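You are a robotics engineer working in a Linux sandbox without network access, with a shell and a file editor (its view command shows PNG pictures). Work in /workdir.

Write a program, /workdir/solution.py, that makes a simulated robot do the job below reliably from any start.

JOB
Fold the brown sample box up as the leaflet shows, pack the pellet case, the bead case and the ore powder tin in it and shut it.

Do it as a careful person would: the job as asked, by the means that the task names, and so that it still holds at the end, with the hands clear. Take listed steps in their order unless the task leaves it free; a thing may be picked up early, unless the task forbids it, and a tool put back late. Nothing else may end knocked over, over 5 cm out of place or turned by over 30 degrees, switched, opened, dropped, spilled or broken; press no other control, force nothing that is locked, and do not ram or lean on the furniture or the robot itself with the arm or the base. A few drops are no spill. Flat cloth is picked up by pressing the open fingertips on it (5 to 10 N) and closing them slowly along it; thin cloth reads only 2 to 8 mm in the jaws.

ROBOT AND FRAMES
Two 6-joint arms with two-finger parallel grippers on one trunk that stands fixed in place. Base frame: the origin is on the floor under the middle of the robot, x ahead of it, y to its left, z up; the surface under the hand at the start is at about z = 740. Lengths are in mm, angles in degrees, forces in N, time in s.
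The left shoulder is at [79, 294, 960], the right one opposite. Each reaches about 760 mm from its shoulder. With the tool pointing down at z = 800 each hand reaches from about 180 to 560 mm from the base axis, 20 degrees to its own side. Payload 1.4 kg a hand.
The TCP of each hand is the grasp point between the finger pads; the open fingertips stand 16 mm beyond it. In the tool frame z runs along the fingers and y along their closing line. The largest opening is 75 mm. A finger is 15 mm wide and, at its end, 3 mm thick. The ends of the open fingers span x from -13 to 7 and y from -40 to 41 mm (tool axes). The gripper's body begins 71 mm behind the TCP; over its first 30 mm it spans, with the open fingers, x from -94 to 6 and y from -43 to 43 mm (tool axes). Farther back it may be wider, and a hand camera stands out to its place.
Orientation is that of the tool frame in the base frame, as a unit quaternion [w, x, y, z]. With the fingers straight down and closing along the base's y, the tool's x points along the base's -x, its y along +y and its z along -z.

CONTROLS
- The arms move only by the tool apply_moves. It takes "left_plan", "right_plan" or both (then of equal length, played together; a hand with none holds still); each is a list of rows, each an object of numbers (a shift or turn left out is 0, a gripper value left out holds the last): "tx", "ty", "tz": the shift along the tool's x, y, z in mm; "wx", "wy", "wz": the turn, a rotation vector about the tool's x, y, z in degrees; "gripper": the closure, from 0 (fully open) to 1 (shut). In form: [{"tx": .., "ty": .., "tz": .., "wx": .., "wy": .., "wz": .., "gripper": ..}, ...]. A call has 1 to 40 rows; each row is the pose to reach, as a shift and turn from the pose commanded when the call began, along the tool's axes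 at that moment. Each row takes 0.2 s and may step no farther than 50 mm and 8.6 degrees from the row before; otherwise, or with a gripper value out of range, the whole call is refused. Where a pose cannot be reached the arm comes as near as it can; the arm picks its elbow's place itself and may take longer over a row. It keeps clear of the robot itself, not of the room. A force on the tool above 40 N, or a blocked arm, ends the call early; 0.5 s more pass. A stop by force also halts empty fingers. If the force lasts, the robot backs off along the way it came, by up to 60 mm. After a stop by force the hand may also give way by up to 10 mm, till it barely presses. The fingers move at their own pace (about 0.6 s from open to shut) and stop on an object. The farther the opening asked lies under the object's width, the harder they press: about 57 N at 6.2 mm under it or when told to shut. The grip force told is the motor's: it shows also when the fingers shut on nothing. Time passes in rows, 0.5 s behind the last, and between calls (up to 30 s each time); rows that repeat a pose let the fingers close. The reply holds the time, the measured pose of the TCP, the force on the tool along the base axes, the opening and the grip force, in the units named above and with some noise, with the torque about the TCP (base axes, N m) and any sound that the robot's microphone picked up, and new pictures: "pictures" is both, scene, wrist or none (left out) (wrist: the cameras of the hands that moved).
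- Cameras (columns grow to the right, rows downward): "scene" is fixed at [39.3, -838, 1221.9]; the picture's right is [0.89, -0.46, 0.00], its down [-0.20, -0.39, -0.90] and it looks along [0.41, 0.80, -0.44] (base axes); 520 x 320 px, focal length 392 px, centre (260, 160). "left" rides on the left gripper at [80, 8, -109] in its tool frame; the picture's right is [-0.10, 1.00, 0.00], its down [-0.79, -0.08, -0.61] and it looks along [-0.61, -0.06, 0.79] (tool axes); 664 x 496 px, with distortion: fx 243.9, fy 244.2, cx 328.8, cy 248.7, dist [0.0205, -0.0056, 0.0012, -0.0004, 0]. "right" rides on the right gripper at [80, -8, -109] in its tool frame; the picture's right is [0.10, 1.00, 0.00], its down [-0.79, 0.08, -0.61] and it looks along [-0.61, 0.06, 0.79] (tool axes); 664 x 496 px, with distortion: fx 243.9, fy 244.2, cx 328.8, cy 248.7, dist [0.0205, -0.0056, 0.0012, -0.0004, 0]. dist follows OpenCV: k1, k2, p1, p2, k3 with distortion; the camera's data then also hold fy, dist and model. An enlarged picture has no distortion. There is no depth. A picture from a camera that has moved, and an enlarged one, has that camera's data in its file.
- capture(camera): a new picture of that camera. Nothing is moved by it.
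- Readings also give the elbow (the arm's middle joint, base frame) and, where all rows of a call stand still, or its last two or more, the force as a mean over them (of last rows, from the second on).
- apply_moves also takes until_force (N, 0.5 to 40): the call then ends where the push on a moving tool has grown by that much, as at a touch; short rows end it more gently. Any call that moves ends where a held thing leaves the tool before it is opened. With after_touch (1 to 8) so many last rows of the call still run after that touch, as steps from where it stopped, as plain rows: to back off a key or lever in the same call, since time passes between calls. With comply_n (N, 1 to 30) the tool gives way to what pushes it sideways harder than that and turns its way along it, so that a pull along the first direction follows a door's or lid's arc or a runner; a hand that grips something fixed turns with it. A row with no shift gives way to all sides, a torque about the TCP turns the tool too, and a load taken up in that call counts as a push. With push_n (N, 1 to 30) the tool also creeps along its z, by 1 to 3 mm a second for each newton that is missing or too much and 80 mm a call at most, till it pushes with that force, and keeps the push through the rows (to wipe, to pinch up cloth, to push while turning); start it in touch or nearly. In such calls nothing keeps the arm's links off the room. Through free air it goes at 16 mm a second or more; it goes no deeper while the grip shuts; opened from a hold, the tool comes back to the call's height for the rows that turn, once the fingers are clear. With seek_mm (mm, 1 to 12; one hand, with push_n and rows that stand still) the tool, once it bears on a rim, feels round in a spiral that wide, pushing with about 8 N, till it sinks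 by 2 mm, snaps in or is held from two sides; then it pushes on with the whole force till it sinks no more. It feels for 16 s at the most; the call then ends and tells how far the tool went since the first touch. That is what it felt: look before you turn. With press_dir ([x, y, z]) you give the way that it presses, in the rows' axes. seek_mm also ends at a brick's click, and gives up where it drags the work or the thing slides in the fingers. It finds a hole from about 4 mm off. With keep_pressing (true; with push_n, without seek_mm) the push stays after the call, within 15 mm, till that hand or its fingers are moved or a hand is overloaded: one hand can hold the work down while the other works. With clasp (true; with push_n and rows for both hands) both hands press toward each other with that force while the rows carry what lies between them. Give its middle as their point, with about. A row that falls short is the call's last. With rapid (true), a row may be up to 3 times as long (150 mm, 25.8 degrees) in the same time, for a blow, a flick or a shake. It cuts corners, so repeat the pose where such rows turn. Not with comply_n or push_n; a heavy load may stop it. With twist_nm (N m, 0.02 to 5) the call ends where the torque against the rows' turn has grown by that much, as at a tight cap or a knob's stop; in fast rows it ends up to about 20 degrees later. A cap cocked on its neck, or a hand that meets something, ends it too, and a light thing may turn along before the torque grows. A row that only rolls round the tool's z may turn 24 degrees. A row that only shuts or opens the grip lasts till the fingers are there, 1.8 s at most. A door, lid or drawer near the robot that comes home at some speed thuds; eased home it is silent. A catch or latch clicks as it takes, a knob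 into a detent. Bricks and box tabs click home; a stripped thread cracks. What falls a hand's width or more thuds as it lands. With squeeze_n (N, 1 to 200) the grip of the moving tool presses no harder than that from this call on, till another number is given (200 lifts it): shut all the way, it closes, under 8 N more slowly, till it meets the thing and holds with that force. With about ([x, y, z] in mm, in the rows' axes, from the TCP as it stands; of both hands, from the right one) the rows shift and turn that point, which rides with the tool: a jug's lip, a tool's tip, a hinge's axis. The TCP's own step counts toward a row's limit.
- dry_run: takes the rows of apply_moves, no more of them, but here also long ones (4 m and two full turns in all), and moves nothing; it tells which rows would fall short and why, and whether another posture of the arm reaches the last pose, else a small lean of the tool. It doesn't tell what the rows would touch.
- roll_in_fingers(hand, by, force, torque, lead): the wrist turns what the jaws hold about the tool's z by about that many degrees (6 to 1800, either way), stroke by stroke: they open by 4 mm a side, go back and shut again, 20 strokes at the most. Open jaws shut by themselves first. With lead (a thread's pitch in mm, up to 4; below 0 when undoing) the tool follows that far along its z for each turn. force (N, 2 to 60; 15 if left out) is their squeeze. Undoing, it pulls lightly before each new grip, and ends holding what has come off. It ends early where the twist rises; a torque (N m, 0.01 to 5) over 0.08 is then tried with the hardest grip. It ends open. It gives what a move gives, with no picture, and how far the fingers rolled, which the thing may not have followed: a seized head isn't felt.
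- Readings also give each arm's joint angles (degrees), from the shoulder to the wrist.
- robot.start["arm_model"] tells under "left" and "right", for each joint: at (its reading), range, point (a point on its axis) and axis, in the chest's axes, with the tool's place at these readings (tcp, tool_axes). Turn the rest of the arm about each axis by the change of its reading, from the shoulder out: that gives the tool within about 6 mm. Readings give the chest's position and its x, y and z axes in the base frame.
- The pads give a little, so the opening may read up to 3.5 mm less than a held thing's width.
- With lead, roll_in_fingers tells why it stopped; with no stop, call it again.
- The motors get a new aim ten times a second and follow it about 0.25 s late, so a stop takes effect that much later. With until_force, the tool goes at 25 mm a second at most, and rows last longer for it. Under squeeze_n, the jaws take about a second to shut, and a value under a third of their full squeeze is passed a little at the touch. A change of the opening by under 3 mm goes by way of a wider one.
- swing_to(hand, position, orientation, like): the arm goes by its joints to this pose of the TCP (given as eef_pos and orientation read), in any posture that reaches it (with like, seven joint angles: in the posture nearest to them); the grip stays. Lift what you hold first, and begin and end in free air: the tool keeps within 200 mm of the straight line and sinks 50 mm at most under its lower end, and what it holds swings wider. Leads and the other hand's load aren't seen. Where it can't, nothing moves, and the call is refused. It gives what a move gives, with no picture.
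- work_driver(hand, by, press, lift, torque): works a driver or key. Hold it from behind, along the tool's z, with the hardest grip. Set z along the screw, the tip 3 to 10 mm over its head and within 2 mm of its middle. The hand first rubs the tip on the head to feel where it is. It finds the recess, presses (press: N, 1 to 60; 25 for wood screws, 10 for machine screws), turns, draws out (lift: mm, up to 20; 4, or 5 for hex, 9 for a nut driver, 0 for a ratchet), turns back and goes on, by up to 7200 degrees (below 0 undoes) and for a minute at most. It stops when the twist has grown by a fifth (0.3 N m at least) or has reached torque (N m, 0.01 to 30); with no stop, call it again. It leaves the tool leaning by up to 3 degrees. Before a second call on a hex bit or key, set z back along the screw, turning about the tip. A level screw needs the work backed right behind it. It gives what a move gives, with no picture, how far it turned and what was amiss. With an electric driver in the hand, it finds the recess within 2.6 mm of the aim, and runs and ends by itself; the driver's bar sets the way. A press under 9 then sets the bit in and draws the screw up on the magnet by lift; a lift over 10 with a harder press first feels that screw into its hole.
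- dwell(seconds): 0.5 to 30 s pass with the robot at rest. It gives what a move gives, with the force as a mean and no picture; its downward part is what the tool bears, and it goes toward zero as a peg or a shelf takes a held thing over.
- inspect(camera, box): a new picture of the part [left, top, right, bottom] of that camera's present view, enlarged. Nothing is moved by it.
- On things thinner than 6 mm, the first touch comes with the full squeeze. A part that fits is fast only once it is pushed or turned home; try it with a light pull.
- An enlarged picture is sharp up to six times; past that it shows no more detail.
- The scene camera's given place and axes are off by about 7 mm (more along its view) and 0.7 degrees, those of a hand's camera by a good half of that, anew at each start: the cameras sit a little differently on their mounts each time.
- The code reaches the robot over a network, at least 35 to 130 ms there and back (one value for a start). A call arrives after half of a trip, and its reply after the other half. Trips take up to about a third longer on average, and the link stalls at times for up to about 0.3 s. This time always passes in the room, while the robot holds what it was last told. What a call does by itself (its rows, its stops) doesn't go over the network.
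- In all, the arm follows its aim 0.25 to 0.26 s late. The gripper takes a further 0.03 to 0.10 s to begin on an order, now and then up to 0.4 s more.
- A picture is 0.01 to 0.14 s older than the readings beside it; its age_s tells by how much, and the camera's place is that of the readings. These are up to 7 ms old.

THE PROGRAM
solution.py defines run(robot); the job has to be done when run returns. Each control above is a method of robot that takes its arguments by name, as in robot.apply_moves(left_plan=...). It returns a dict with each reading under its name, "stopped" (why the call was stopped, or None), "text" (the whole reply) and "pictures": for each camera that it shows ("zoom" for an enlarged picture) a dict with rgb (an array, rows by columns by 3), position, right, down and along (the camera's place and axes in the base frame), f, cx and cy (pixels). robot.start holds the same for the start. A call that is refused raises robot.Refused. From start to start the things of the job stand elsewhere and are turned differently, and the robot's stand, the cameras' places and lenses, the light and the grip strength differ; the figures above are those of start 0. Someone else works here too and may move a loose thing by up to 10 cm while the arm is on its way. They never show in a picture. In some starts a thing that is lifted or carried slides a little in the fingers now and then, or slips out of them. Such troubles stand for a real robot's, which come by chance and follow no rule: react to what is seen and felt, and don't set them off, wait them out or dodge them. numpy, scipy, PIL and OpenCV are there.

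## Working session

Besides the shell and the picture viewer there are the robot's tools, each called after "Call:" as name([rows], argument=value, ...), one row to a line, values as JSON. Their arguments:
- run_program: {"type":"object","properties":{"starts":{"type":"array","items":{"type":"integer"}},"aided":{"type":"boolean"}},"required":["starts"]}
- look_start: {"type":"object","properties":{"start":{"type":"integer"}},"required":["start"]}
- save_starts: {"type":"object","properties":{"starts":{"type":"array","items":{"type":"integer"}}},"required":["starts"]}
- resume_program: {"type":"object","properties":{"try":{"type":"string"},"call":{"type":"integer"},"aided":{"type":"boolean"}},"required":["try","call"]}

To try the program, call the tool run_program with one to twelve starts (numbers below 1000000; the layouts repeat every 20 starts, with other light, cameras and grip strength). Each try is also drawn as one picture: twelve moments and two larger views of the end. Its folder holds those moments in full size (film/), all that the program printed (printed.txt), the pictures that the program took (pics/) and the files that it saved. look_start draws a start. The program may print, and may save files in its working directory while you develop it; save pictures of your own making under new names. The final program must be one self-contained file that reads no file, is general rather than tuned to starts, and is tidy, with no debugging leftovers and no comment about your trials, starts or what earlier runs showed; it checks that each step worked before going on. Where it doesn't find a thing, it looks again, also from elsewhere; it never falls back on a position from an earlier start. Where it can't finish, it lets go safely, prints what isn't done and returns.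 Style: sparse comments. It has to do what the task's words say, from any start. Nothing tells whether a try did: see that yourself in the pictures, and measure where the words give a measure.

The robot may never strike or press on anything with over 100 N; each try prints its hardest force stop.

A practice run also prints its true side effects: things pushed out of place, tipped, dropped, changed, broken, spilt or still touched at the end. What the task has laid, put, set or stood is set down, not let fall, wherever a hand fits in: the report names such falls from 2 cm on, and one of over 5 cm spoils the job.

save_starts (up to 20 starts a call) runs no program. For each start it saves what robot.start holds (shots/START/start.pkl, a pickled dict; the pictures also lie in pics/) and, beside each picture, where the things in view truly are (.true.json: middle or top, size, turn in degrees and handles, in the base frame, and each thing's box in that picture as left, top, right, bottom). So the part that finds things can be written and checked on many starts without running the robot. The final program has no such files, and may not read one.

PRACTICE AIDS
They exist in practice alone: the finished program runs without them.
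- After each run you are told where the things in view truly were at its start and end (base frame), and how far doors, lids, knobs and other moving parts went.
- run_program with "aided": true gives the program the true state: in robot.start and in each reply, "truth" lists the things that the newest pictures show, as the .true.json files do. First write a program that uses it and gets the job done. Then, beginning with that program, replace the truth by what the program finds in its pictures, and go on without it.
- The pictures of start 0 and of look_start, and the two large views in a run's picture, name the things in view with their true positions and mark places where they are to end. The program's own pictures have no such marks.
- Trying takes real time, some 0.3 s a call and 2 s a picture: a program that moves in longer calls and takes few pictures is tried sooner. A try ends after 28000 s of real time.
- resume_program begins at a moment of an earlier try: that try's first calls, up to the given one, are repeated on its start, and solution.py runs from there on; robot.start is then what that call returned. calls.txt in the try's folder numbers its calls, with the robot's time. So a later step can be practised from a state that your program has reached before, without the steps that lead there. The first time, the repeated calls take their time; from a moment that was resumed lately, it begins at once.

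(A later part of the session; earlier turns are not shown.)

Call:
run_program(starts=[43,45,46,50,54,55,56,59,41,57,44,47], aided=true)

```text
start 43: the program ran to its end; ended at 799 s after 406 calls; force stops 1, the hardest at 40 N; side effects: none; picture: runs/067_start43/film.png
truly, at the start (base frame, mm): brown sample box middle [512.0, -112.0, 741.0], turned 178.0 degrees; pellet case middle [517.0, 240.0, 749.0], turned 109.0 degrees; brown sample box inside top [512.0, -113.0, 743.0], turned 178.0 degrees; bead case middle [412.0, 196.0, 749.0], turned 153.0 degrees; ore powder tin middle [668.0, 239.0, 749.0], turned 126.0 degrees; brown sample box right side middle [402.0, -108.0, 741.0], turned to -0.0 degrees (shut 90.0, open 0.0); brown sample box right back ear middle [398.0, -223.0, 741.0], turned to 0.0 degrees (shut 90.0, open 0.0); brown sample box right front ear middle [405.0, 7.0, 741.0], turned to -0.0 degrees (shut 90.0, open 0.0); brown sample box inner wall middle [518.0, 63.0, 741.0], turned to -0.0 degrees (shut 90.0, open 0.0); brown sample box back wall middle [508.0, -227.0, 741.0], turned to -0.0 degrees (shut 90.0, open 0.0); brown sample box wall top middle [517.0, 34.0, 741.0], turned to -0.0 degrees (shut 90.0, open 0.0); brown sample box right lid wing middle [405.0, -338.0, 741.0], turned to 0.0 degrees (shut 90.0, open 0.0); brown sample box front wall middle [516.0, 4.0, 741.0], turned to -0.0 degrees (shut 90.0, open 0.0); brown sample box lid middle [505.0, -338.0, 741.0], turned to 0.0 degrees (shut 90.0, open 0.0); brown sample box left side middle [623.0, -115.0, 741.0], turned to -0.0 degrees (shut 90.0, open 0.0); brown sample box left back ear middle [619.0, -230.0, 741.0], turned to 0.0 degrees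 (shut 90.0, open 0.0)
truly, at the end (base frame, mm): brown sample box middle [382.0, -90.0, 741.0], turned -175.0 degrees; pellet case middle [517.0, 240.0, 749.0], turned 109.0 degrees; brown sample box inside top [382.0, -91.0, 743.0], turned -175.0 degrees; bead case middle [412.0, 196.0, 749.0], turned 153.0 degrees; ore powder tin middle [668.0, 239.0, 749.0], turned 126.0 degrees; brown sample box left side middle [473.0, -81.0, 767.0], turned to 73.9 degrees (shut 90.0, open 0.0); brown sample box left back ear middle [456.0, -179.0, 775.0], turned to 69.8 degrees (shut 90.0, open 0.0); brown sample box right front ear middle [304.0, -10.0, 779.0], turned to 87.2 degrees (shut 90.0, open 0.0); brown sample box inner wall middle [368.0, 60.0, 790.0], turned to 11.0 degrees (shut 90.0, open 0.0); brown sample box left front ear middle [437.0, 8.0, 775.0], turned to 77.2 degrees (shut 90.0, open 0.0); brown sample box back wall middle [393.0, -205.0, 741.0], turned to 0.0 degrees (shut 90.0, open 0.0); brown sample box front wall middle [371.0, 24.0, 750.0], turned to 19.0 degrees (shut 90.0, open 0.0); brown sample box wall top middle [369.0, 51.0, 762.0], turned to 41.7 degrees (shut 90.0, open 0.0); brown sample box right side middle [286.0, -99.0, 765.0], turned to 62.7 degrees (shut 90.0, open 0.0); brown sample box right back ear middle [321.0, -183.0, 778.0], turned to 87.0 degrees (shut 90.0, open 0.0); brown sample box left lid wing middle [504.0, -309.0, 742.0], turned to 0.5 degrees (shut 90.0, open 0.0)
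truly, parts that move: brown sample box right side turns from 90 (shut) to 0 (open) degrees: -0 at the start, -0 to 127.1 on the way, 62.7 at the end; brown sample box right back ear turns from 90 (shut) to 0 (open) degrees: 0 at the start, 0 to 171.1 on the way, 87 at the end; brown sample box right front ear turns from 90 (shut) to 0 (open) degrees: -0 at the start, -0 to 172 on the way, 87.2 at the end; brown sample box inner wall turns from 90 (shut) to 0 (open) degrees: -0 at the start, -11.2 to 65.3 on the way, 11 at the end; brown sample box back wall turns from 90 (shut) to 0 (open) degrees: -0 at the start, -1.7 to 0.6 on the way, 0 at the end; brown sample box wall top turns from 90 (shut) to 0 (open) degrees: -0 at the start, -0.2 to 97.3 on the way, 41.7 at the end; brown sample box right lid wing turns from 90 (shut) to 0 (open) degrees: 0 at the start, 0 to 0.3 on the way, 0.3 at the end; brown sample box front wall turns from 90 (shut) to 0 (open) degrees: -0 at the start, -0 to 90.5 on the way, 19 at the end
While locking the front wall: an arm was held up.
While locking the front wall: the inner wall has not locked over the ears.
While locking the front wall: the inner wall has not locked over the ears.
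While locking the front wall: the inner wall has not locked over the ears.
While locking the front wall: an arm was held up.

start 45: the program ran to its end; ended at 960 s after 496 calls; force stops 0; side effects: none; picture: runs/067_start45/film.png
truly, at the start (base frame, mm): brown sample box middle [477.0, -184.0, 741.0], turned 172.0 degrees; pellet case middle [463.0, 121.0, 749.0], turned -35.0 degrees; brown sample box inside top [477.0, -185.0, 743.0], turned 172.0 degrees; bead case middle [695.0, 146.0, 749.0], turned -158.0 degrees; ore powder tin middle [605.0, 78.0, 749.0], turned -90.0 degrees; brown sample box right side middle [368.0, -169.0, 741.0], turned to -0.0 degrees (shut 90.0, open 0.0); brown sample box right front ear middle [384.0, -55.0, 741.0], turned to -0.0 degrees (shut 90.0, open 0.0); brown sample box right back ear middle [352.0, -283.0, 741.0], turned to 0.0 degrees (shut 90.0, open 0.0); brown sample box inner wall middle [501.0, -10.0, 741.0], turned to -0.0 degrees (shut 90.0, open 0.0); brown sample box front wall middle [493.0, -69.0, 741.0], turned to -0.0 degrees (shut 90.0, open 0.0); brown sample box wall top middle [497.0, -39.0, 741.0], turned to -0.0 degrees (shut 90.0, open 0.0); brown sample box back wall middle [461.0, -298.0, 741.0], turned to -0.0 degrees (shut 90.0, open 0.0); brown sample box right lid wing middle [347.0, -398.0, 741.0], turned to 0.0 degrees (shut 90.0, open 0.0); clean marker middle [373.0, 500.0, 749.0], turned -90.0 degrees; brown sample box left side middle [587.0, -199.0, 741.0], turned to -0.0 degrees (shut 90.0, open 0.0); brown sample box left front ear middle [603.0, -85.0, 741.0], turned to -0.0 degrees (shut 90.0, open 0.0)
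truly, at the end (base frame, mm): brown sample box middle [395.0, -108.0, 741.0], turned 178.0 degrees; brown sample box wall top middle [398.0, -22.0, 795.0], turned to 80.3 degrees (shut 90.0, open 0.0); brown sample box right front ear middle [344.0, -20.0, 768.0], turned to 89.6 degrees (shut 90.0, open 0.0); brown sample box front wall middle [398.0, -19.0, 768.0], turned to 89.6 degrees (shut 90.0, open 0.0); brown sample box inner wall middle [398.0, -26.0, 769.0], turned to 98.8 degrees (shut 90.0, open 0.0); brown sample box lid flap middle [398.0, -30.0, 773.0], turned to 87.6 degrees (shut 90.0, open 0.0); brown sample box right back ear middle [337.0, -192.0, 768.0], turned to 89.5 degrees (shut 90.0, open 0.0); brown sample box back wall middle [392.0, -198.0, 768.0], turned to 87.6 degrees (shut 90.0, open 0.0); brown sample box right side middle [311.0, -105.0, 768.0], turned to 90.5 degrees (shut 90.0, open 0.0); brown sample box right lid wing middle [316.0, -109.0, 774.0], turned to 92.5 degrees (shut 90.0, open 0.0); brown sample box lid middle [395.0, -115.0, 795.0], turned to 92.1 degrees (shut 90.0, open 0.0); brown sample box left side middle [478.0, -111.0, 768.0], turned to 90.8 degrees (shut 90.0, open 0.0); clean marker middle [373.0, 500.0, 749.0], turned -90.0 degrees; chute middle [393.0, -723.0, 765.0], turned -90.0 degrees; chute middle [478.0, -723.0, 765.0], turned 90.0 degrees; chute middle [393.0, -771.0, 765.0], turned -90.0 degrees
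truly, parts that move: brown sample box right side turns from 90 (shut) to 0 (open) degrees: -0 at the start, -0 to 125.3 on the way, 90.5 at the end; brown sample box right front ear turns from 90 (shut) to 0 (open) degrees: -0 at the start, -0 to 149.4 on the way, 89.6 at the end; brown sample box right back ear turns from 90 (shut) to 0 (open) degrees: 0 at the start, 0 to 170.2 on the way, 89.5 at the end; brown sample box inner wall turns from 90 (shut) to 0 (open) degrees: -0 at the start, -0 to 111.2 on the way, 98.8 at the end; brown sample box front wall turns from 90 (shut) to 0 (open) degrees: -0 at the start, -0 to 90.5 on the way, 89.6 at the end; brown sample box wall top turns from 90 (shut) to 0 (open) degrees: -0 at the start, -0.2 to 96.7 on the way, 80.3 at the end; brown sample box back wall turns from 90 (shut) to 0 (open) degrees: -0 at the start, -0.8 to 90.5 on the way, 87.6 at the end; brown sample box right lid wing turns from 90 (shut) to 0 (open) degrees: 0 at the start, 0 to 172 on the way, 92.5 at the end
While packing the cases: the left hand does not hold the bead case.
The box is folded, packed and shut.

start 46: the program ran to its end; ended at 869 s after 432 calls; force stops 0; side effects: none; picture: runs/067_start46/film.png
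truly, at the start (base frame, mm): brown sample box middle [279.0, -68.0, 741.0], turned -175.0 degrees; pellet case middle [395.0, 170.0, 749.0], turned -29.0 degrees; brown sample box inside top [279.0, -69.0, 743.0], turned -175.0 degrees; bead case middle [547.0, 154.0, 749.0], turned -131.0 degrees; ore powder tin middle [256.0, 234.0, 749.0], turned -133.0 degrees; brown sample box front wall middle [268.0, 48.0, 741.0], turned to -0.0 degrees (shut 90.0, open 0.0); brown sample box right side middle [168.0, -78.0, 741.0], turned to -0.0 degrees (shut 90.0, open 0.0); brown sample box wall top middle [265.0, 77.0, 741.0], turned to -0.0 degrees (shut 90.0, open 0.0); brown sample box left side middle [389.0, -58.0, 741.0], turned to -0.0 degrees (shut 90.0, open 0.0); brown sample box right front ear middle [158.0, 37.0, 741.0], turned to -0.0 degrees (shut 90.0, open 0.0); brown sample box left front ear middle [378.0, 57.0, 741.0], turned to -0.0 degrees (shut 90.0, open 0.0); brown sample box inner wall middle [263.0, 107.0, 741.0], turned to -0.0 degrees (shut 90.0, open 0.0); brown sample box back wall middle [289.0, -183.0, 741.0], turned to -0.0 degrees (shut 90.0, open 0.0); brown sample box right back ear middle [179.0, -192.0, 741.0], turned to 0.0 degrees (shut 90.0, open 0.0); brown sample box left back ear middle [399.0, -172.0, 741.0], turned to 0.0 degrees (shut 90.0, open 0.0); sample box leaflet middle [577.0, -130.0, 885.0], turned -90.0 degrees
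truly, at the end (base frame, mm): brown sample box middle [390.0, -99.0, 741.0], turned -180.0 degrees; brown sample box wall top middle [390.0, -13.0, 795.0], turned to 79.7 degrees (shut 90.0, open 0.0); brown sample box front wall middle [390.0, -10.0, 768.0], turned to 89.6 degrees (shut 90.0, open 0.0); brown sample box right front ear middle [335.0, -13.0, 768.0], turned to 89.6 degrees (shut 90.0, open 0.0); brown sample box inner wall middle [390.0, -17.0, 770.0], turned to 99.4 degrees (shut 90.0, open 0.0); brown sample box lid flap middle [390.0, -21.0, 766.0], turned to 85.7 degrees (shut 90.0, open 0.0); brown sample box back wall middle [391.0, -189.0, 768.0], turned to 88.0 degrees (shut 90.0, open 0.0); brown sample box right back ear middle [337.0, -185.0, 768.0], turned to 89.5 degrees (shut 90.0, open 0.0); brown sample box lid middle [390.0, -106.0, 791.0], turned to 94.1 degrees (shut 90.0, open 0.0); brown sample box right side middle [307.0, -100.0, 768.0], turned to 90.6 degrees (shut 90.0, open 0.0); chute middle [328.0, -673.0, 765.0], turned 90.0 degrees; brown sample box right lid wing middle [312.0, -104.0, 770.0], turned to 92.4 degrees (shut 90.0, open 0.0); brown sample box left side middle [474.0, -98.0, 768.0], turned to 90.9 degrees (shut 90.0, open 0.0); chute middle [243.0, -673.0, 765.0], turned -90.0 degrees; brown sample box left lid wing middle [469.0, -102.0, 770.0], turned to 92.4 degrees (shut 90.0, open 0.0); chute middle [328.0, -721.0, 765.0], turned -90.0 degrees
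truly, parts that move: brown sample box front wall turns from 90 (shut) to 0 (open) degrees: -0 at the start, -0 to 90.5 on the way, 89.6 at the end; brown sample box right side turns from 90 (shut) to 0 (open) degrees: -0 at the start, -0 to 130.9 on the way, 90.6 at the end; brown sample box wall top turns from 90 (shut) to 0 (open) degrees: -0 at the start, -0.2 to 96.6 on the way, 79.7 at the end; brown sample box left side turns from 90 (shut) to 0 (open) degrees: -0 at the start, -0 to 136.9 on the way, 90.9 at the end; brown sample box right front ear turns from 90 (shut) to 0 (open) degrees: -0 at the start, -0 to 149.4 on the way, 89.6 at the end; brown sample box left front ear turns from 90 (shut) to 0 (open) degrees: -0 at the start, -1.5 to 151.3 on the way, 89.6 at the end; brown sample box inner wall turns from 90 (shut) to 0 (open) degrees: -0 at the start, -0 to 111 on the way, 99.4 at the end; brown sample box back wall turns from 90 (shut) to 0 (open) degrees: -0 at the start, -1 to 90.5 on the way, 88 at the end
The box is folded, packed and shut.

start 50: the program ran to its end; ended at 771 s after 383 calls; force stops 0; side effects: none; picture: runs/067_start50/film.png
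truly, at the start (base frame, mm): brown sample box middle [349.0, -96.0, 741.0], turned -167.0 degrees; pellet case middle [454.0, 159.0, 749.0], turned -8.0 degrees; brown sample box inside top [349.0, -97.0, 743.0], turned -167.0 degrees; bead case middle [411.0, 248.0, 749.0], turned 130.0 degrees; ore powder tin middle [585.0, 148.0, 749.0], turned -171.0 degrees; brown sample box right side middle [241.0, -121.0, 741.0], turned to 0.0 degrees (shut 90.0, open 0.0); brown sample box front wall middle [322.0, 17.0, 741.0], turned to -0.0 degrees (shut 90.0, open 0.0); brown sample box back wall middle [375.0, -208.0, 741.0], turned to -0.0 degrees (shut 90.0, open 0.0); brown sample box right front ear middle [215.0, -9.0, 741.0], turned to -0.0 degrees (shut 90.0, open 0.0); brown sample box right back ear middle [268.0, -233.0, 741.0], turned to 0.0 degrees (shut 90.0, open 0.0); brown sample box left side middle [456.0, -70.0, 741.0], turned to -0.0 degrees (shut 90.0, open 0.0); brown sample box wall top middle [315.0, 46.0, 741.0], turned to -0.0 degrees (shut 90.0, open 0.0); brown sample box inner wall middle [308.0, 75.0, 741.0], turned to -0.0 degrees (shut 90.0, open 0.0); brown sample box left front ear middle [430.0, 42.0, 741.0], turned to -0.0 degrees (shut 90.0, open 0.0); brown sample box left back ear middle [483.0, -182.0, 741.0], turned to 0.0 degrees (shut 90.0, open 0.0); brown sample box lid middle [401.0, -316.0, 741.0], turned to 0.0 degrees (shut 90.0, open 0.0)
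truly, at the end (base frame, mm): brown sample box middle [400.0, -103.0, 741.0], turned 179.0 degrees; brown sample box wall top middle [401.0, -17.0, 795.0], turned to 79.9 degrees (shut 90.0, open 0.0); brown sample box front wall middle [401.0, -13.0, 768.0], turned to 89.6 degrees (shut 90.0, open 0.0); brown sample box inner wall middle [401.0, -20.0, 770.0], turned to 99.2 degrees (shut 90.0, open 0.0); brown sample box lid flap middle [401.0, -25.0, 768.0], turned to 85.9 degrees (shut 90.0, open 0.0); brown sample box back wall middle [398.0, -193.0, 768.0], turned to 87.7 degrees (shut 90.0, open 0.0); chute middle [378.0, -673.0, 765.0], turned 90.0 degrees; brown sample box right side middle [316.0, -101.0, 768.0], turned to 90.7 degrees (shut 90.0, open 0.0); brown sample box lid middle [400.0, -110.0, 792.0], turned to 94.0 degrees (shut 90.0, open 0.0); brown sample box right lid wing middle [321.0, -106.0, 771.0], turned to 91.7 degrees (shut 90.0, open 0.0); chute middle [293.0, -673.0, 765.0], turned -90.0 degrees; brown sample box left side middle [483.0, -104.0, 768.0], turned to 91.0 degrees (shut 90.0, open 0.0); chute middle [378.0, -721.0, 765.0], turned -90.0 degrees; chute middle [293.0, -721.0, 765.0], turned -90.0 degrees; cloth tray middle [456.0, 529.0, 755.0], turned -90.0 degrees; clean marker middle [273.0, 550.0, 749.0], turned -90.0 degrees
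truly, parts that move: brown sample box right side turns from 90 (shut) to 0 (open) degrees: 0 at the start, 0 to 132.1 on the way, 90.7 at the end; brown sample box front wall turns from 90 (shut) to 0 (open) degrees: -0 at the start, -0 to 90.5 on the way, 89.6 at the end; brown sample box back wall turns from 90 (shut) to 0 (open) degrees: -0 at the start, -0.4 to 90.5 on the way, 87.7 at the end; brown sample box right front ear turns from 90 (shut) to 0 (open) degrees: -0 at the start, -0 to 151.3 on the way, 89.6 at the end; brown sample box right back ear turns from 90 (shut) to 0 (open) degrees: 0 at the start, 0 to 169.6 on the way, 89.5 at the end; brown sample box left side turns from 90 (shut) to 0 (open) degrees: -0 at the start, -0 to 137 on the way, 91 at the end; brown sample box wall top turns from 90 (shut) to 0 (open) degrees: -0 at the start, -0.2 to 96.7 on the way, 79.9 at the end; brown sample box inner wall turns from 90 (shut) to 0 (open) degrees: -0 at the start, -0 to 110.9 on the way, 99.2 at the end
The box is folded, packed and shut.

start 54: the program ran to its end; ended at 934 s after 462 calls; force stops 0; side effects: none; picture: runs/067_start54/film.png
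truly, at the start (base frame, mm): brown sample box middle [463.0, -212.0, 741.0], turned -175.0 degrees; pellet case middle [642.0, 76.0, 749.0], turned 87.0 degrees; brown sample box inside top [464.0, -214.0, 743.0], turned -175.0 degrees; bead case middle [344.0, 21.0, 749.0], turned 95.0 degrees; ore powder tin middle [525.0, 55.0, 749.0], turned 178.0 degrees; clean marker middle [323.0, 450.0, 749.0], turned -90.0 degrees; brown sample box right side middle [353.0, -221.0, 741.0], turned to -0.0 degrees (shut 90.0, open 0.0); brown sample box right back ear middle [363.0, -336.0, 741.0], turned to 0.0 degrees (shut 90.0, open 0.0); brown sample box right front ear middle [344.0, -107.0, 741.0], turned to -0.0 degrees (shut 90.0, open 0.0); cloth tray middle [506.0, 429.0, 755.0], turned -90.0 degrees; brown sample box back wall middle [473.0, -328.0, 741.0], turned to -0.0 degrees (shut 90.0, open 0.0); brown sample box front wall middle [454.0, -97.0, 741.0], turned to -0.0 degrees (shut 90.0, open 0.0); brown sample box wall top middle [452.0, -67.0, 741.0], turned to -0.0 degrees (shut 90.0, open 0.0); brown sample box right lid wing middle [382.0, -449.0, 741.0], turned to 0.0 degrees (shut 90.0, open 0.0); brown sample box inner wall middle [449.0, -38.0, 741.0], turned to -0.0 degrees (shut 90.0, open 0.0); brown sample box lid middle [482.0, -438.0, 741.0], turned to 0.0 degrees (shut 90.0, open 0.0)
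truly, at the end (base frame, mm): brown sample box middle [408.0, -101.0, 741.0], turned 178.0 degrees; brown sample box wall top middle [412.0, -15.0, 795.0], turned to 79.8 degrees (shut 90.0, open 0.0); brown sample box front wall middle [412.0, -11.0, 768.0], turned to 89.6 degrees (shut 90.0, open 0.0); brown sample box inner wall middle [411.0, -18.0, 770.0], turned to 99.3 degrees (shut 90.0, open 0.0); brown sample box lid flap middle [411.0, -23.0, 766.0], turned to 85.8 degrees (shut 90.0, open 0.0); brown sample box back wall middle [405.0, -191.0, 768.0], turned to 88.0 degrees (shut 90.0, open 0.0); brown sample box right side middle [325.0, -97.0, 768.0], turned to 91.1 degrees (shut 90.0, open 0.0); brown sample box right lid wing middle [329.0, -102.0, 770.0], turned to 92.3 degrees (shut 90.0, open 0.0); brown sample box lid middle [408.0, -107.0, 791.0], turned to 94.1 degrees (shut 90.0, open 0.0); cloth tray middle [506.0, 429.0, 755.0], turned -90.0 degrees; brown sample box left side middle [492.0, -104.0, 768.0], turned to 90.7 degrees (shut 90.0, open 0.0); sample box leaflet middle [676.0, -230.0, 885.0], turned -90.0 degrees; chute middle [343.0, -773.0, 765.0], turned -90.0 degrees; chute middle [428.0, -773.0, 765.0], turned 90.0 degrees
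truly, parts that move: brown sample box right side turns from 90 (shut) to 0 (open) degrees: -0 at the start, -0 to 131.9 on the way, 91.1 at the end; brown sample box right back ear turns from 90 (shut) to 0 (open) degrees: 0 at the start, 0 to 170.8 on the way, 89.5 at the end; brown sample box right front ear turns from 90 (shut) to 0 (open) degrees: -0 at the start, -0 to 150.2 on the way, 89.6 at the end; brown sample box back wall turns from 90 (shut) to 0 (open) degrees: -0 at the start, -0.9 to 90.5 on the way, 88 at the end; brown sample box front wall turns from 90 (shut) to 0 (open) degrees: -0 at the start, -0 to 90.5 on the way, 89.6 at the end; brown sample box wall top turns from 90 (shut) to 0 (open) degrees: -0 at the start, -0.2 to 94.4 on the way, 79.8 at the end; brown sample box right lid wing turns from 90 (shut) to 0 (open) degrees: 0 at the start, 0 to 172 on the way, 92.3 at the end; brown sample box inner wall turns from 90 (shut) to 0 (open) degrees: -0 at the start, -0 to 110.7 on the way, 99.3 at the end
The box is folded, packed and shut.

start 55: the program ran to its end; ended at 814 s after 410 calls; force stops 0; side effects: none; picture: runs/067_start55/film.png
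truly, at the start (base frame, mm): brown sample box middle [401.0, -140.0, 741.0], turned -170.0 degrees; pellet case middle [584.0, 260.0, 749.0], turned -132.0 degrees; brown sample box inside top [401.0, -142.0, 743.0], turned -170.0 degrees; bead case middle [413.0, 244.0, 749.0], turned 99.0 degrees; ore powder tin middle [467.0, 158.0, 749.0], turned -84.0 degrees; brown sample box right side middle [292.0, -159.0, 741.0], turned to 0.0 degrees (shut 90.0, open 0.0); brown sample box right front ear middle [273.0, -45.0, 741.0], turned to -0.0 degrees (shut 90.0, open 0.0); brown sample box inner wall middle [372.0, 32.0, 741.0], turned to -0.0 degrees (shut 90.0, open 0.0); brown sample box front wall middle [382.0, -26.0, 741.0], turned to -0.0 degrees (shut 90.0, open 0.0); brown sample box right back ear middle [311.0, -272.0, 741.0], turned to 0.0 degrees (shut 90.0, open 0.0); brown sample box wall top middle [377.0, 3.0, 741.0], turned to -0.0 degrees (shut 90.0, open 0.0); brown sample box back wall middle [420.0, -254.0, 741.0], turned to -0.0 degrees (shut 90.0, open 0.0); brown sample box left side middle [510.0, -122.0, 741.0], turned to -0.0 degrees (shut 90.0, open 0.0); brown sample box left front ear middle [491.0, -8.0, 741.0], turned to -0.0 degrees (shut 90.0, open 0.0); brown sample box left back ear middle [529.0, -235.0, 741.0], turned to 0.0 degrees (shut 90.0, open 0.0); brown sample box right lid wing middle [340.0, -383.0, 741.0], turned to 0.0 degrees (shut 90.0, open 0.0)
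truly, at the end (base frame, mm): brown sample box middle [411.0, -96.0, 741.0], turned -178.0 degrees; brown sample box wall top middle [407.0, -10.0, 795.0], turned to 79.7 degrees (shut 90.0, open 0.0); brown sample box right front ear middle [353.0, -13.0, 768.0], turned to 89.6 degrees (shut 90.0, open 0.0); brown sample box front wall middle [407.0, -7.0, 768.0], turned to 89.6 degrees (shut 90.0, open 0.0); brown sample box inner wall middle [408.0, -14.0, 770.0], turned to 99.4 degrees (shut 90.0, open 0.0); brown sample box lid flap middle [408.0, -19.0, 766.0], turned to 85.6 degrees (shut 90.0, open 0.0); brown sample box right back ear middle [360.0, -184.0, 768.0], turned to 89.5 degrees (shut 90.0, open 0.0); brown sample box back wall middle [415.0, -186.0, 768.0], turned to 87.9 degrees (shut 90.0, open 0.0); brown sample box lid middle [411.0, -103.0, 791.0], turned to 94.2 degrees (shut 90.0, open 0.0); chute middle [343.0, -673.0, 765.0], turned -90.0 degrees; brown sample box right side middle [327.0, -100.0, 768.0], turned to 90.3 degrees (shut 90.0, open 0.0); brown sample box right lid wing middle [332.0, -104.0, 770.0], turned to 92.2 degrees (shut 90.0, open 0.0); chute middle [428.0, -673.0, 765.0], turned 90.0 degrees; brown sample box left side middle [495.0, -93.0, 768.0], turned to 90.4 degrees (shut 90.0, open 0.0); chute middle [343.0, -721.0, 765.0], turned -90.0 degrees; chute middle [428.0, -721.0, 765.0], turned -90.0 degrees
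truly, parts that move: brown sample box right side turns from 90 (shut) to 0 (open) degrees: 0 at the start, 0 to 130.8 on the way, 90.3 at the end; brown sample box right front ear turns from 90 (shut) to 0 (open) degrees: -0 at the start, -0 to 147 on the way, 89.6 at the end; brown sample box inner wall turns from 90 (shut) to 0 (open) degrees: -0 at the start, -0 to 111 on the way, 99.4 at the end; brown sample box front wall turns from 90 (shut) to 0 (open) degrees: -0 at the start, -0 to 90.6 on the way, 89.6 at the end; brown sample box right back ear turns from 90 (shut) to 0 (open) degrees: 0 at the start, -0.1 to 170.3 on the way, 89.5 at the end; brown sample box wall top turns from 90 (shut) to 0 (open) degrees: -0 at the start, -0.2 to 97 on the way, 79.7 at the end; brown sample box back wall turns from 90 (shut) to 0 (open) degrees: -0 at the start, -1 to 90.5 on the way, 87.9 at the end; brown sample box left side turns from 90 (shut) to 0 (open) degrees: -0 at the start, -0 to 136.5 on the way, 90.4 at the end
The box is folded, packed and shut.

start 56: the program ran to its end; ended at 887 s after 447 calls; force stops 0; side effects: none; picture: runs/067_start56/film.png
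truly, at the start (base frame, mm): brown sample box middle [345.0, -245.0, 741.0], turned 163.0 degrees; pellet case middle [291.0, 183.0, 749.0], turned -133.0 degrees; brown sample box inside top [344.0, -246.0, 743.0], turned 163.0 degrees; bead case middle [463.0, 26.0, 749.0], turned 105.0 degrees; ore powder tin middle [279.0, 1.0, 749.0], turned 12.0 degrees; brown sample box right side middle [239.0, -212.0, 741.0], turned to -0.0 degrees (shut 90.0, open 0.0); brown sample box front wall middle [379.0, -134.0, 741.0], turned to -0.0 degrees (shut 90.0, open 0.0); brown sample box back wall middle [311.0, -355.0, 741.0], turned to -0.0 degrees (shut 90.0, open 0.0); brown sample box right front ear middle [273.0, -102.0, 741.0], turned to -0.0 degrees (shut 90.0, open 0.0); brown sample box wall top middle [388.0, -106.0, 741.0], turned to -0.0 degrees (shut 90.0, open 0.0); brown sample box left side middle [451.0, -277.0, 741.0], turned to -0.0 degrees (shut 90.0, open 0.0); brown sample box right back ear middle [205.0, -322.0, 741.0], turned to 0.0 degrees (shut 90.0, open 0.0); sample box leaflet middle [576.0, -230.0, 885.0], turned -90.0 degrees; brown sample box inner wall middle [396.0, -77.0, 741.0], turned to -0.0 degrees (shut 90.0, open 0.0); brown sample box left front ear middle [484.0, -167.0, 741.0], turned to -0.0 degrees (shut 90.0, open 0.0); brown sample box left back ear middle [417.0, -387.0, 741.0], turned to 0.0 degrees (shut 90.0, open 0.0)
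truly, at the end (base frame, mm): brown sample box middle [376.0, -104.0, 741.0], turned 178.0 degrees; brown sample box wall top middle [379.0, -18.0, 795.0], turned to 79.7 degrees (shut 90.0, open 0.0); brown sample box front wall middle [379.0, -15.0, 768.0], turned to 89.6 degrees (shut 90.0, open 0.0); brown sample box inner wall middle [379.0, -22.0, 770.0], turned to 99.4 degrees (shut 90.0, open 0.0); brown sample box lid flap middle [378.0, -26.0, 766.0], turned to 85.7 degrees (shut 90.0, open 0.0); brown sample box back wall middle [373.0, -194.0, 768.0], turned to 88.0 degrees (shut 90.0, open 0.0); cloth tray middle [406.0, 429.0, 755.0], turned -90.0 degrees; brown sample box right back ear middle [319.0, -188.0, 768.0], turned to 89.5 degrees (shut 90.0, open 0.0); sample box leaflet middle [578.0, -230.0, 885.0], turned -90.0 degrees; brown sample box lid middle [376.0, -111.0, 791.0], turned to 94.2 degrees (shut 90.0, open 0.0); brown sample box right side middle [292.0, -101.0, 768.0], turned to 90.8 degrees (shut 90.0, open 0.0); brown sample box right lid wing middle [297.0, -106.0, 770.0], turned to 92.2 degrees (shut 90.0, open 0.0); brown sample box left side middle [460.0, -106.0, 768.0], turned to 90.8 degrees (shut 90.0, open 0.0); chute middle [328.0, -773.0, 765.0], turned 90.0 degrees; chute middle [243.0, -773.0, 765.0], turned -90.0 degrees
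truly, parts that move: brown sample box right side turns from 90 (shut) to 0 (open) degrees: -0 at the start, -0 to 132.1 on the way, 90.8 at the end; brown sample box front wall turns from 90 (shut) to 0 (open) degrees: -0 at the start, -0 to 90.5 on the way, 89.6 at the end; brown sample box back wall turns from 90 (shut) to 0 (open) degrees: -0 at the start, -1.3 to 88 on the way, 88 at the end; brown sample box right front ear turns from 90 (shut) to 0 (open) degrees: -0 at the start, -0 to 148.2 on the way, 89.6 at the end; brown sample box wall top turns from 90 (shut) to 0 (open) degrees: -0 at the start, -0.2 to 94.2 on the way, 79.7 at the end; brown sample box left side turns from 90 (shut) to 0 (open) degrees: -0 at the start, -0 to 137.3 on the way, 90.8 at the end; brown sample box right back ear turns from 90 (shut) to 0 (open) degrees: 0 at the start, -0.3 to 169.9 on the way, 89.5 at the end; brown sample box inner wall turns from 90 (shut) to 0 (open) degrees: -0 at the start, -0 to 108.6 on the way, 99.4 at the end
The box is folded, packed and shut.

start 59: the program ran to its end; ended at 850 s after 427 calls; force stops 0; side effects: none; picture: runs/067_start59/film.png
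truly, at the start (base frame, mm): brown sample box middle [435.0, -233.0, 741.0], turned -171.0 degrees; pellet case middle [390.0, 97.0, 749.0], turned -116.0 degrees; brown sample box inside top [436.0, -234.0, 743.0], turned -171.0 degrees; bead case middle [388.0, 12.0, 749.0], turned -63.0 degrees; ore powder tin middle [627.0, -16.0, 749.0], turned -22.0 degrees; brown sample box right side middle [326.0, -250.0, 741.0], turned to -0.0 degrees (shut 90.0, open 0.0); clean marker middle [323.0, 400.0, 749.0], turned -90.0 degrees; brown sample box right front ear middle [308.0, -137.0, 741.0], turned to -0.0 degrees (shut 90.0, open 0.0); brown sample box front wall middle [417.0, -118.0, 741.0], turned to -0.0 degrees (shut 90.0, open 0.0); brown sample box right back ear middle [344.0, -364.0, 741.0], turned to 0.0 degrees (shut 90.0, open 0.0); brown sample box wall top middle [412.0, -89.0, 741.0], turned to -0.0 degrees (shut 90.0, open 0.0); cloth tray middle [506.0, 379.0, 755.0], turned -90.0 degrees; brown sample box inner wall middle [408.0, -60.0, 741.0], turned to -0.0 degrees (shut 90.0, open 0.0); brown sample box back wall middle [453.0, -347.0, 741.0], turned to -0.0 degrees (shut 90.0, open 0.0); brown sample box left side middle [545.0, -215.0, 741.0], turned to -0.0 degrees (shut 90.0, open 0.0); brown sample box left front ear middle [526.0, -102.0, 741.0], turned to -0.0 degrees (shut 90.0, open 0.0)
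truly, at the end (base frame, mm): brown sample box middle [388.0, -108.0, 741.0], turned 179.0 degrees; brown sample box wall top middle [390.0, -22.0, 795.0], turned to 80.0 degrees (shut 90.0, open 0.0); brown sample box front wall middle [390.0, -19.0, 768.0], turned to 89.6 degrees (shut 90.0, open 0.0); brown sample box inner wall middle [390.0, -26.0, 770.0], turned to 99.1 degrees (shut 90.0, open 0.0); brown sample box lid flap middle [389.0, -30.0, 767.0], turned to 85.8 degrees (shut 90.0, open 0.0); brown sample box back wall middle [386.0, -198.0, 768.0], turned to 87.9 degrees (shut 90.0, open 0.0); cloth tray middle [506.0, 379.0, 755.0], turned -90.0 degrees; brown sample box lid middle [388.0, -115.0, 792.0], turned to 94.1 degrees (shut 90.0, open 0.0); brown sample box right side middle [305.0, -107.0, 768.0], turned to 91.2 degrees (shut 90.0, open 0.0); brown sample box right lid wing middle [309.0, -111.0, 771.0], turned to 91.9 degrees (shut 90.0, open 0.0); brown sample box left side middle [472.0, -110.0, 768.0], turned to 91.0 degrees (shut 90.0, open 0.0); sample box leaflet middle [680.0, -282.0, 885.0], turned -90.0 degrees
truly, parts that move: brown sample box right side turns from 90 (shut) to 0 (open) degrees: -0 at the start, -0 to 128.9 on the way, 91.2 at the end; brown sample box right front ear turns from 90 (shut) to 0 (open) degrees: -0 at the start, -0 to 150.7 on the way, 89.6 at the end; brown sample box front wall turns from 90 (shut) to 0 (open) degrees: -0 at the start, -0 to 90.5 on the way, 89.6 at the end; brown sample box right back ear turns from 90 (shut) to 0 (open) degrees: 0 at the start, 0 to 172 on the way, 89.5 at the end; brown sample box wall top turns from 90 (shut) to 0 (open) degrees: -0 at the start, -0.2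 to 96.9 on the way, 80 at the end; brown sample box inner wall turns from 90 (shut) to 0 (open) degrees: -0 at the start, -0 to 110.5 on the way, 99.1 at the end; brown sample box back wall turns from 90 (shut) to 0 (open) degrees: -0 at the start, -1.4 to 87.9 on the way, 87.9 at the end; brown sample box left side turns from 90 (shut) to 0 (open) degrees: -0 at the start, -0 to 137 on the way, 91 at the end
The box is folded, packed and shut.

start 41: the program ran to its end; ended at 844 s after 419 calls; force stops 0; side effects: none; picture: runs/067_start41/film.png
truly, at the start (base frame, mm): brown sample box middle [354.0, -124.0, 741.0], turned 173.0 degrees; pellet case middle [276.0, 170.0, 749.0], turned 78.0 degrees; brown sample box inside top [354.0, -125.0, 743.0], turned 173.0 degrees; bead case middle [338.0, 253.0, 749.0], turned -9.0 degrees; ore powder tin middle [493.0, 154.0, 749.0], turned -57.0 degrees; brown sample box right side middle [244.0, -110.0, 741.0], turned to -0.0 degrees (shut 90.0, open 0.0); brown sample box right front ear middle [258.0, 4.0, 741.0], turned to -0.0 degrees (shut 90.0, open 0.0); brown sample box front wall middle [368.0, -9.0, 741.0], turned to -0.0 degrees (shut 90.0, open 0.0); brown sample box wall top middle [372.0, 21.0, 741.0], turned to -0.0 degrees (shut 90.0, open 0.0); brown sample box inner wall middle [375.0, 50.0, 741.0], turned to -0.0 degrees (shut 90.0, open 0.0); brown sample box right back ear middle [230.0, -224.0, 741.0], turned to 0.0 degrees (shut 90.0, open 0.0); brown sample box back wall middle [340.0, -239.0, 741.0], turned to -0.0 degrees (shut 90.0, open 0.0); brown sample box left side middle [464.0, -137.0, 741.0], turned to -0.0 degrees (shut 90.0, open 0.0); brown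 sample box left front ear middle [478.0, -23.0, 741.0], turned to -0.0 degrees (shut 90.0, open 0.0); sample box leaflet middle [577.0, -130.0, 885.0], turned -90.0 degrees; brown sample box left back ear middle [450.0, -251.0, 741.0], turned to 0.0 degrees (shut 90.0, open 0.0)
truly, at the end (base frame, mm): brown sample box middle [378.0, -106.0, 741.0], turned 180.0 degrees; brown sample box wall top middle [378.0, -20.0, 795.0], turned to 79.8 degrees (shut 90.0, open 0.0); brown sample box front wall middle [378.0, -17.0, 768.0], turned to 89.6 degrees (shut 90.0, open 0.0); brown sample box inner wall middle [378.0, -24.0, 770.0], turned to 99.3 degrees (shut 90.0, open 0.0); brown sample box lid flap middle [378.0, -28.0, 767.0], turned to 85.8 degrees (shut 90.0, open 0.0); brown sample box back wall middle [378.0, -196.0, 768.0], turned to 87.7 degrees (shut 90.0, open 0.0); chute middle [328.0, -673.0, 765.0], turned 90.0 degrees; brown sample box lid middle [378.0, -113.0, 792.0], turned to 94.1 degrees (shut 90.0, open 0.0); brown sample box right side middle [294.0, -106.0, 768.0], turned to 90.8 degrees (shut 90.0, open 0.0); brown sample box right lid wing middle [299.0, -110.0, 771.0], turned to 92.4 degrees (shut 90.0, open 0.0); chute middle [243.0, -673.0, 765.0], turned -90.0 degrees; brown sample box left side middle [462.0, -106.0, 768.0], turned to 89.9 degrees (shut 90.0, open 0.0); chute middle [328.0, -721.0, 765.0], turned -90.0 degrees; chute middle [243.0, -721.0, 765.0], turned -90.0 degrees; sample box leaflet middle [580.0, -130.0, 885.0], turned -90.0 degrees; cloth tray middle [406.0, 529.0, 755.0], turned -90.0 degrees
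truly, parts that move: brown sample box right side turns from 90 (shut) to 0 (open) degrees: -0 at the start, -0 to 130.7 on the way, 90.8 at the end; brown sample box right front ear turns from 90 (shut) to 0 (open) degrees: -0 at the start, -0.2 to 150 on the way, 89.6 at the end; brown sample box front wall turns from 90 (shut) to 0 (open) degrees: -0 at the start, -0 to 90.5 on the way, 89.6 at the end; brown sample box wall top turns from 90 (shut) to 0 (open) degrees: -0 at the start, -0.2 to 92.4 on the way, 79.8 at the end; brown sample box inner wall turns from 90 (shut) to 0 (open) degrees: -0 at the start, -0 to 110.7 on the way, 99.3 at the end; brown sample box right back ear turns from 90 (shut) to 0 (open) degrees: 0 at the start, -0.2 to 170.9 on the way, 89.5 at the end; brown sample box back wall turns from 90 (shut) to 0 (open) degrees: -0 at the start, -1.1 to 90.5 on the way, 87.7 at the end; brown sample box left side turns from 90 (shut) to 0 (open) degrees: -0 at the start, -0 to 137.4 on the way, 89.9 at the end
The box is folded, packed and shut.

start 57: the program ran to its end; ended at 888 s after 463 calls; force stops 0; side effects: sample box front is still touched; sample box inner is still touched; picture: runs/067_start57/film.png
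truly, at the start (base frame, mm): brown sample box middle [321.0, -139.0, 741.0], turned 171.0 degrees; pellet case middle [332.0, 177.0, 749.0], turned 163.0 degrees; brown sample box inside top [321.0, -140.0, 743.0], turned 171.0 degrees; bead case middle [510.0, 249.0, 749.0], turned 22.0 degrees; ore powder tin middle [579.0, 148.0, 749.0], turned 98.0 degrees; brown sample box front wall middle [339.0, -24.0, 741.0], turned to -0.0 degrees (shut 90.0, open 0.0); brown sample box right side middle [211.0, -121.0, 741.0], turned to -0.0 degrees (shut 90.0, open 0.0); brown sample box wall top middle [344.0, 5.0, 741.0], turned to -0.0 degrees (shut 90.0, open 0.0); brown sample box right front ear middle [230.0, -8.0, 741.0], turned to -0.0 degrees (shut 90.0, open 0.0); brown sample box left side middle [430.0, -156.0, 741.0], turned to -0.0 degrees (shut 90.0, open 0.0); brown sample box inner wall middle [348.0, 34.0, 741.0], turned to -0.0 degrees (shut 90.0, open 0.0); brown sample box back wall middle [303.0, -253.0, 741.0], turned to -0.0 degrees (shut 90.0, open 0.0); brown sample box left front ear middle [448.0, -42.0, 741.0], turned to -0.0 degrees (shut 90.0, open 0.0); brown sample box right back ear middle [194.0, -235.0, 741.0], turned to 0.0 degrees (shut 90.0, open 0.0); sample box leaflet middle [577.0, -130.0, 885.0], turned -90.0 degrees; brown sample box left back ear middle [412.0, -269.0, 741.0], turned to 0.0 degrees (shut 90.0, open 0.0)
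truly, at the end (base frame, mm): brown sample box middle [372.0, -96.0, 741.0], turned -177.0 degrees; pellet case middle [339.0, -62.0, 752.0], turned -144.0 degrees; brown sample box inside top [372.0, -97.0, 743.0], turned -177.0 degrees; bead case middle [375.0, -130.0, 752.0], turned -52.0 degrees; ore powder tin middle [404.0, -58.0, 752.0], turned 142.0 degrees; brown sample box wall top middle [368.0, -10.0, 795.0], turned to 80.0 degrees (shut 90.0, open 0.0); brown sample box inner wall middle [368.0, -13.0, 769.0], turned to 100.3 degrees (shut 90.0, open 0.0); brown sample box front wall middle [368.0, -7.0, 768.0], turned to 89.7 degrees (shut 90.0, open 0.0); brown sample box right front ear middle [314.0, -13.0, 768.0], turned to 89.6 degrees (shut 90.0, open 0.0); brown sample box left side middle [456.0, -91.0, 768.0], turned to 90.6 degrees (shut 90.0, open 0.0); brown sample box right side middle [289.0, -100.0, 768.0], turned to 91.0 degrees (shut 90.0, open 0.0); brown sample box lid flap middle [387.0, -384.0, 852.0], turned to 72.6 degrees (shut 90.0, open 0.0); brown sample box left back ear middle [431.0, -180.0, 768.0], turned to 87.0 degrees (shut 90.0, open 0.0); brown sample box right back ear middle [323.0, -185.0, 768.0], turned to 88.1 degrees (shut 90.0, open 0.0); brown sample box right lid wing middle [305.0, -309.0, 818.0], turned to 92.5 degrees (shut 90.0, open 0.0); brown sample box back wall middle [378.0, -209.0, 753.0], turned to 24.8 degrees (shut 90.0, open 0.0)
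truly, parts that move: brown sample box front wall turns from 90 (shut) to 0 (open) degrees: -0 at the start, -0 to 90.5 on the way, 89.7 at the end; brown sample box right side turns from 90 (shut) to 0 (open) degrees: -0 at the start, -0 to 129.6 on the way, 91 at the end; brown sample box wall top turns from 90 (shut) to 0 (open) degrees: -0 at the start, -0.3 to 97.5 on the way, 80 at the end; brown sample box right front ear turns from 90 (shut) to 0 (open) degrees: -0 at the start, -0 to 150.5 on the way, 89.6 at the end; brown sample box left side turns from 90 (shut) to 0 (open) degrees: -0 at the start, -0 to 137.3 on the way, 90.6 at the end; brown sample box inner wall turns from 90 (shut) to 0 (open) degrees: -0 at the start, -0 to 111.1 on the way, 100.3 at the end; brown sample box back wall turns from 90 (shut) to 0 (open) degrees: -0 at the start, -1.1 to 86.6 on the way, 24.8 at the end; brown sample box left front ear turns from 90 (shut) to 0 (open) degrees: -0 at the start, -1.7 to 151.6 on the way, 89.6 at the end
While shutting the lid: the right hand cannot reach [ 423. -427.  901.].
While shutting the lid: the right hand cannot reach [ 423. -428.  900.].
While shutting the lid: the right hand cannot reach [ 422. -429.  901.].
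While shutting the lid: the right hand cannot reach [ 422. -430.  903.].
While shutting the lid: the right hand cannot reach [ 422. -431.  902.].

start 44: the program ran to its end; ended at 879 s after 443 calls; force stops 0; side effects: none; picture: runs/067_start44/film.png
truly, at the start (base frame, mm): brown sample box middle [467.0, -110.0, 741.0], turned 153.0 degrees; pellet case middle [496.0, 194.0, 749.0], turned 154.0 degrees; brown sample box inside top [466.0, -111.0, 743.0], turned 153.0 degrees; bead case middle [734.0, 203.0, 749.0], turned 132.0 degrees; ore powder tin middle [593.0, 114.0, 749.0], turned -98.0 degrees; brown sample box right front ear middle [419.0, 43.0, 741.0], turned to -0.0 degrees (shut 90.0, open 0.0); brown sample box right back ear middle [316.0, -163.0, 741.0], turned to 0.0 degrees (shut 90.0, open 0.0); brown sample box right side middle [368.0, -60.0, 741.0], turned to -0.0 degrees (shut 90.0, open 0.0); brown sample box back wall middle [415.0, -213.0, 741.0], turned to -0.0 degrees (shut 90.0, open 0.0); brown sample box right lid wing middle [274.0, -270.0, 741.0], turned to 0.0 degrees (shut 90.0, open 0.0); brown sample box inner wall middle [545.0, 47.0, 741.0], turned to -0.0 degrees (shut 90.0, open 0.0); brown sample box wall top middle [532.0, 21.0, 741.0], turned to -0.0 degrees (shut 90.0, open 0.0); brown sample box front wall middle [519.0, -6.0, 741.0], turned to -0.0 degrees (shut 90.0, open 0.0); brown sample box lid middle [366.0, -312.0, 741.0], turned to -0.0 degrees (shut 90.0, open 0.0); brown sample box left back ear middle [514.0, -262.0, 741.0], turned to 0.0 degrees (shut 90.0, open 0.0); brown sample box left side middle [566.0, -159.0, 741.0], turned to -0.0 degrees (shut 90.0, open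 0.0)
truly, at the end (base frame, mm): brown sample box middle [401.0, -97.0, 741.0], turned -180.0 degrees; brown sample box wall top middle [400.0, -11.0, 795.0], turned to 80.5 degrees (shut 90.0, open 0.0); brown sample box right front ear middle [346.0, -11.0, 768.0], turned to 89.6 degrees (shut 90.0, open 0.0); brown sample box front wall middle [400.0, -7.0, 768.0], turned to 89.6 degrees (shut 90.0, open 0.0); brown sample box inner wall middle [400.0, -14.0, 769.0], turned to 98.6 degrees (shut 90.0, open 0.0); brown sample box lid flap middle [400.0, -19.0, 766.0], turned to 85.6 degrees (shut 90.0, open 0.0); brown sample box right back ear middle [347.0, -183.0, 768.0], turned to 89.5 degrees (shut 90.0, open 0.0); brown sample box back wall middle [401.0, -187.0, 768.0], turned to 88.0 degrees (shut 90.0, open 0.0); brown sample box lid middle [401.0, -103.0, 791.0], turned to 94.2 degrees (shut 90.0, open 0.0); brown sample box right side middle [317.0, -97.0, 768.0], turned to 90.6 degrees (shut 90.0, open 0.0); brown sample box right lid wing middle [322.0, -101.0, 770.0], turned to 92.8 degrees (shut 90.0, open 0.0); chute middle [393.0, -673.0, 765.0], turned -90.0 degrees; chute middle [478.0, -673.0, 765.0], turned 90.0 degrees; brown sample box left side middle [484.0, -96.0, 768.0], turned to 90.9 degrees (shut 90.0, open 0.0); chute middle [393.0, -721.0, 765.0], turned -90.0 degrees; chute middle [478.0, -721.0, 765.0], turned -90.0 degrees
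truly, parts that move: brown sample box right front ear turns from 90 (shut) to 0 (open) degrees: -0 at the start, -0 to 147.2 on the way, 89.6 at the end; brown sample box right back ear turns from 90 (shut) to 0 (open) degrees: 0 at the start, -0.5 to 170.5 on the way, 89.5 at the end; brown sample box right side turns from 90 (shut) to 0 (open) degrees: -0 at the start, -0 to 126.9 on the way, 90.6 at the end; brown sample box back wall turns from 90 (shut) to 0 (open) degrees: -0 at the start, -1.1 to 90.5 on the way, 88 at the end; brown sample box right lid wing turns from 90 (shut) to 0 (open) degrees: 0 at the start, 0 to 172 on the way, 92.8 at the end; brown sample box inner wall turns from 90 (shut) to 0 (open) degrees: -0 at the start, -0 to 111.1 on the way, 98.6 at the end; brown sample box wall top turns from 90 (shut) to 0 (open) degrees: -0 at the start, -0.2 to 97.1 on the way, 80.5 at the end; brown sample box front wall turns from 90 (shut) to 0 (open) degrees: -0 at the start, -0.1 to 90.5 on the way, 89.6 at the end
The box is folded, packed and shut.

start 47: the program ran to its end; ended at 968 s after 474 calls; force stops 0; side effects: none; picture: runs/067_start47/film.png
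truly, at the start (base frame, mm): brown sample box middle [357.0, -219.0, 741.0], turned -175.0 degrees; pellet case middle [331.0, 34.0, 749.0], turned 32.0 degrees; brown sample box inside top [357.0, -221.0, 743.0], turned -175.0 degrees; bead case middle [441.0, 82.0, 749.0], turned -150.0 degrees; ore powder tin middle [549.0, 0.0, 749.0], turned -123.0 degrees; brown sample box inner wall middle [342.0, -44.0, 741.0], turned to -0.0 degrees (shut 90.0, open 0.0); brown sample box right side middle [246.0, -228.0, 741.0], turned to 0.0 degrees (shut 90.0, open 0.0); brown sample box right front ear middle [237.0, -113.0, 741.0], turned to -0.0 degrees (shut 90.0, open 0.0); brown sample box front wall middle [347.0, -104.0, 741.0], turned to -0.0 degrees (shut 90.0, open 0.0); brown sample box wall top middle [345.0, -74.0, 741.0], turned to -0.0 degrees (shut 90.0, open 0.0); brown sample box left side middle [467.0, -210.0, 741.0], turned to -0.0 degrees (shut 90.0, open 0.0); brown sample box left front ear middle [457.0, -95.0, 741.0], turned to -0.0 degrees (shut 90.0, open 0.0); brown sample box right back ear middle [256.0, -343.0, 741.0], turned to 0.0 degrees (shut 90.0, open 0.0); brown sample box back wall middle [366.0, -334.0, 741.0], turned to -0.0 degrees (shut 90.0, open 0.0); brown sample box left back ear middle [476.0, -324.0, 741.0], turned to 0.0 degrees (shut 90.0, open 0.0); sample box leaflet middle [625.0, -278.0, 885.0], turned -89.0 degrees
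truly, at the end (base frame, mm): brown sample box middle [408.0, -98.0, 741.0], turned 179.0 degrees; brown sample box wall top middle [409.0, -12.0, 795.0], turned to 80.0 degrees (shut 90.0, open 0.0); brown sample box right front ear middle [354.0, -12.0, 768.0], turned to 89.6 degrees (shut 90.0, open 0.0); brown sample box front wall middle [409.0, -9.0, 768.0], turned to 89.6 degrees (shut 90.0, open 0.0); brown sample box inner wall middle [409.0, -16.0, 770.0], turned to 99.2 degrees (shut 90.0, open 0.0); brown sample box lid flap middle [409.0, -21.0, 766.0], turned to 85.5 degrees (shut 90.0, open 0.0); cloth tray middle [456.0, 379.0, 755.0], turned -90.0 degrees; clean marker middle [273.0, 400.0, 749.0], turned -90.0 degrees; sample box leaflet middle [625.0, -278.0, 885.0], turned -89.0 degrees; brown sample box back wall middle [407.0, -188.0, 768.0], turned to 87.9 degrees (shut 90.0, open 0.0); brown sample box right back ear middle [353.0, -184.0, 768.0], turned to 89.5 degrees (shut 90.0, open 0.0); brown sample box lid middle [408.0, -105.0, 791.0], turned to 94.4 degrees (shut 90.0, open 0.0); brown sample box right side middle [324.0, -98.0, 768.0], turned to 90.5 degrees (shut 90.0, open 0.0); brown sample box right lid wing middle [329.0, -102.0, 770.0], turned to 91.9 degrees (shut 90.0, open 0.0); brown sample box left side middle [491.0, -99.0, 768.0], turned to 90.9 degrees (shut 90.0, open 0.0)
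truly, parts that move: brown sample box inner wall turns from 90 (shut) to 0 (open) degrees: -0 at the start, -0 to 110.8 on the way, 99.2 at the end; brown sample box right side turns from 90 (shut) to 0 (open) degrees: 0 at the start, 0 to 130.3 on the way, 90.5 at the end; brown sample box right front ear turns from 90 (shut) to 0 (open) degrees: -0 at the start, -0 to 147 on the way, 89.6 at the end; brown sample box front wall turns from 90 (shut) to 0 (open) degrees: -0 at the start, -0 to 90.5 on the way, 89.6 at the end; brown sample box wall top turns from 90 (shut) to 0 (open) degrees: -0 at the start, -0.2 to 97.1 on the way, 80 at the end; brown sample box left side turns from 90 (shut) to 0 (open) degrees: -0 at the start, -0 to 136.7 on the way, 90.9 at the end; brown sample box left front ear turns from 90 (shut) to 0 (open) degrees: -0 at the start, -1.3 to 151.6 on the way, 89.6 at the end; brown sample box right back ear turns from 90 (shut) to 0 (open) degrees: 0 at the start, 0 to 170 on the way, 89.5 at the end
The box is folded, packed and shut.
```

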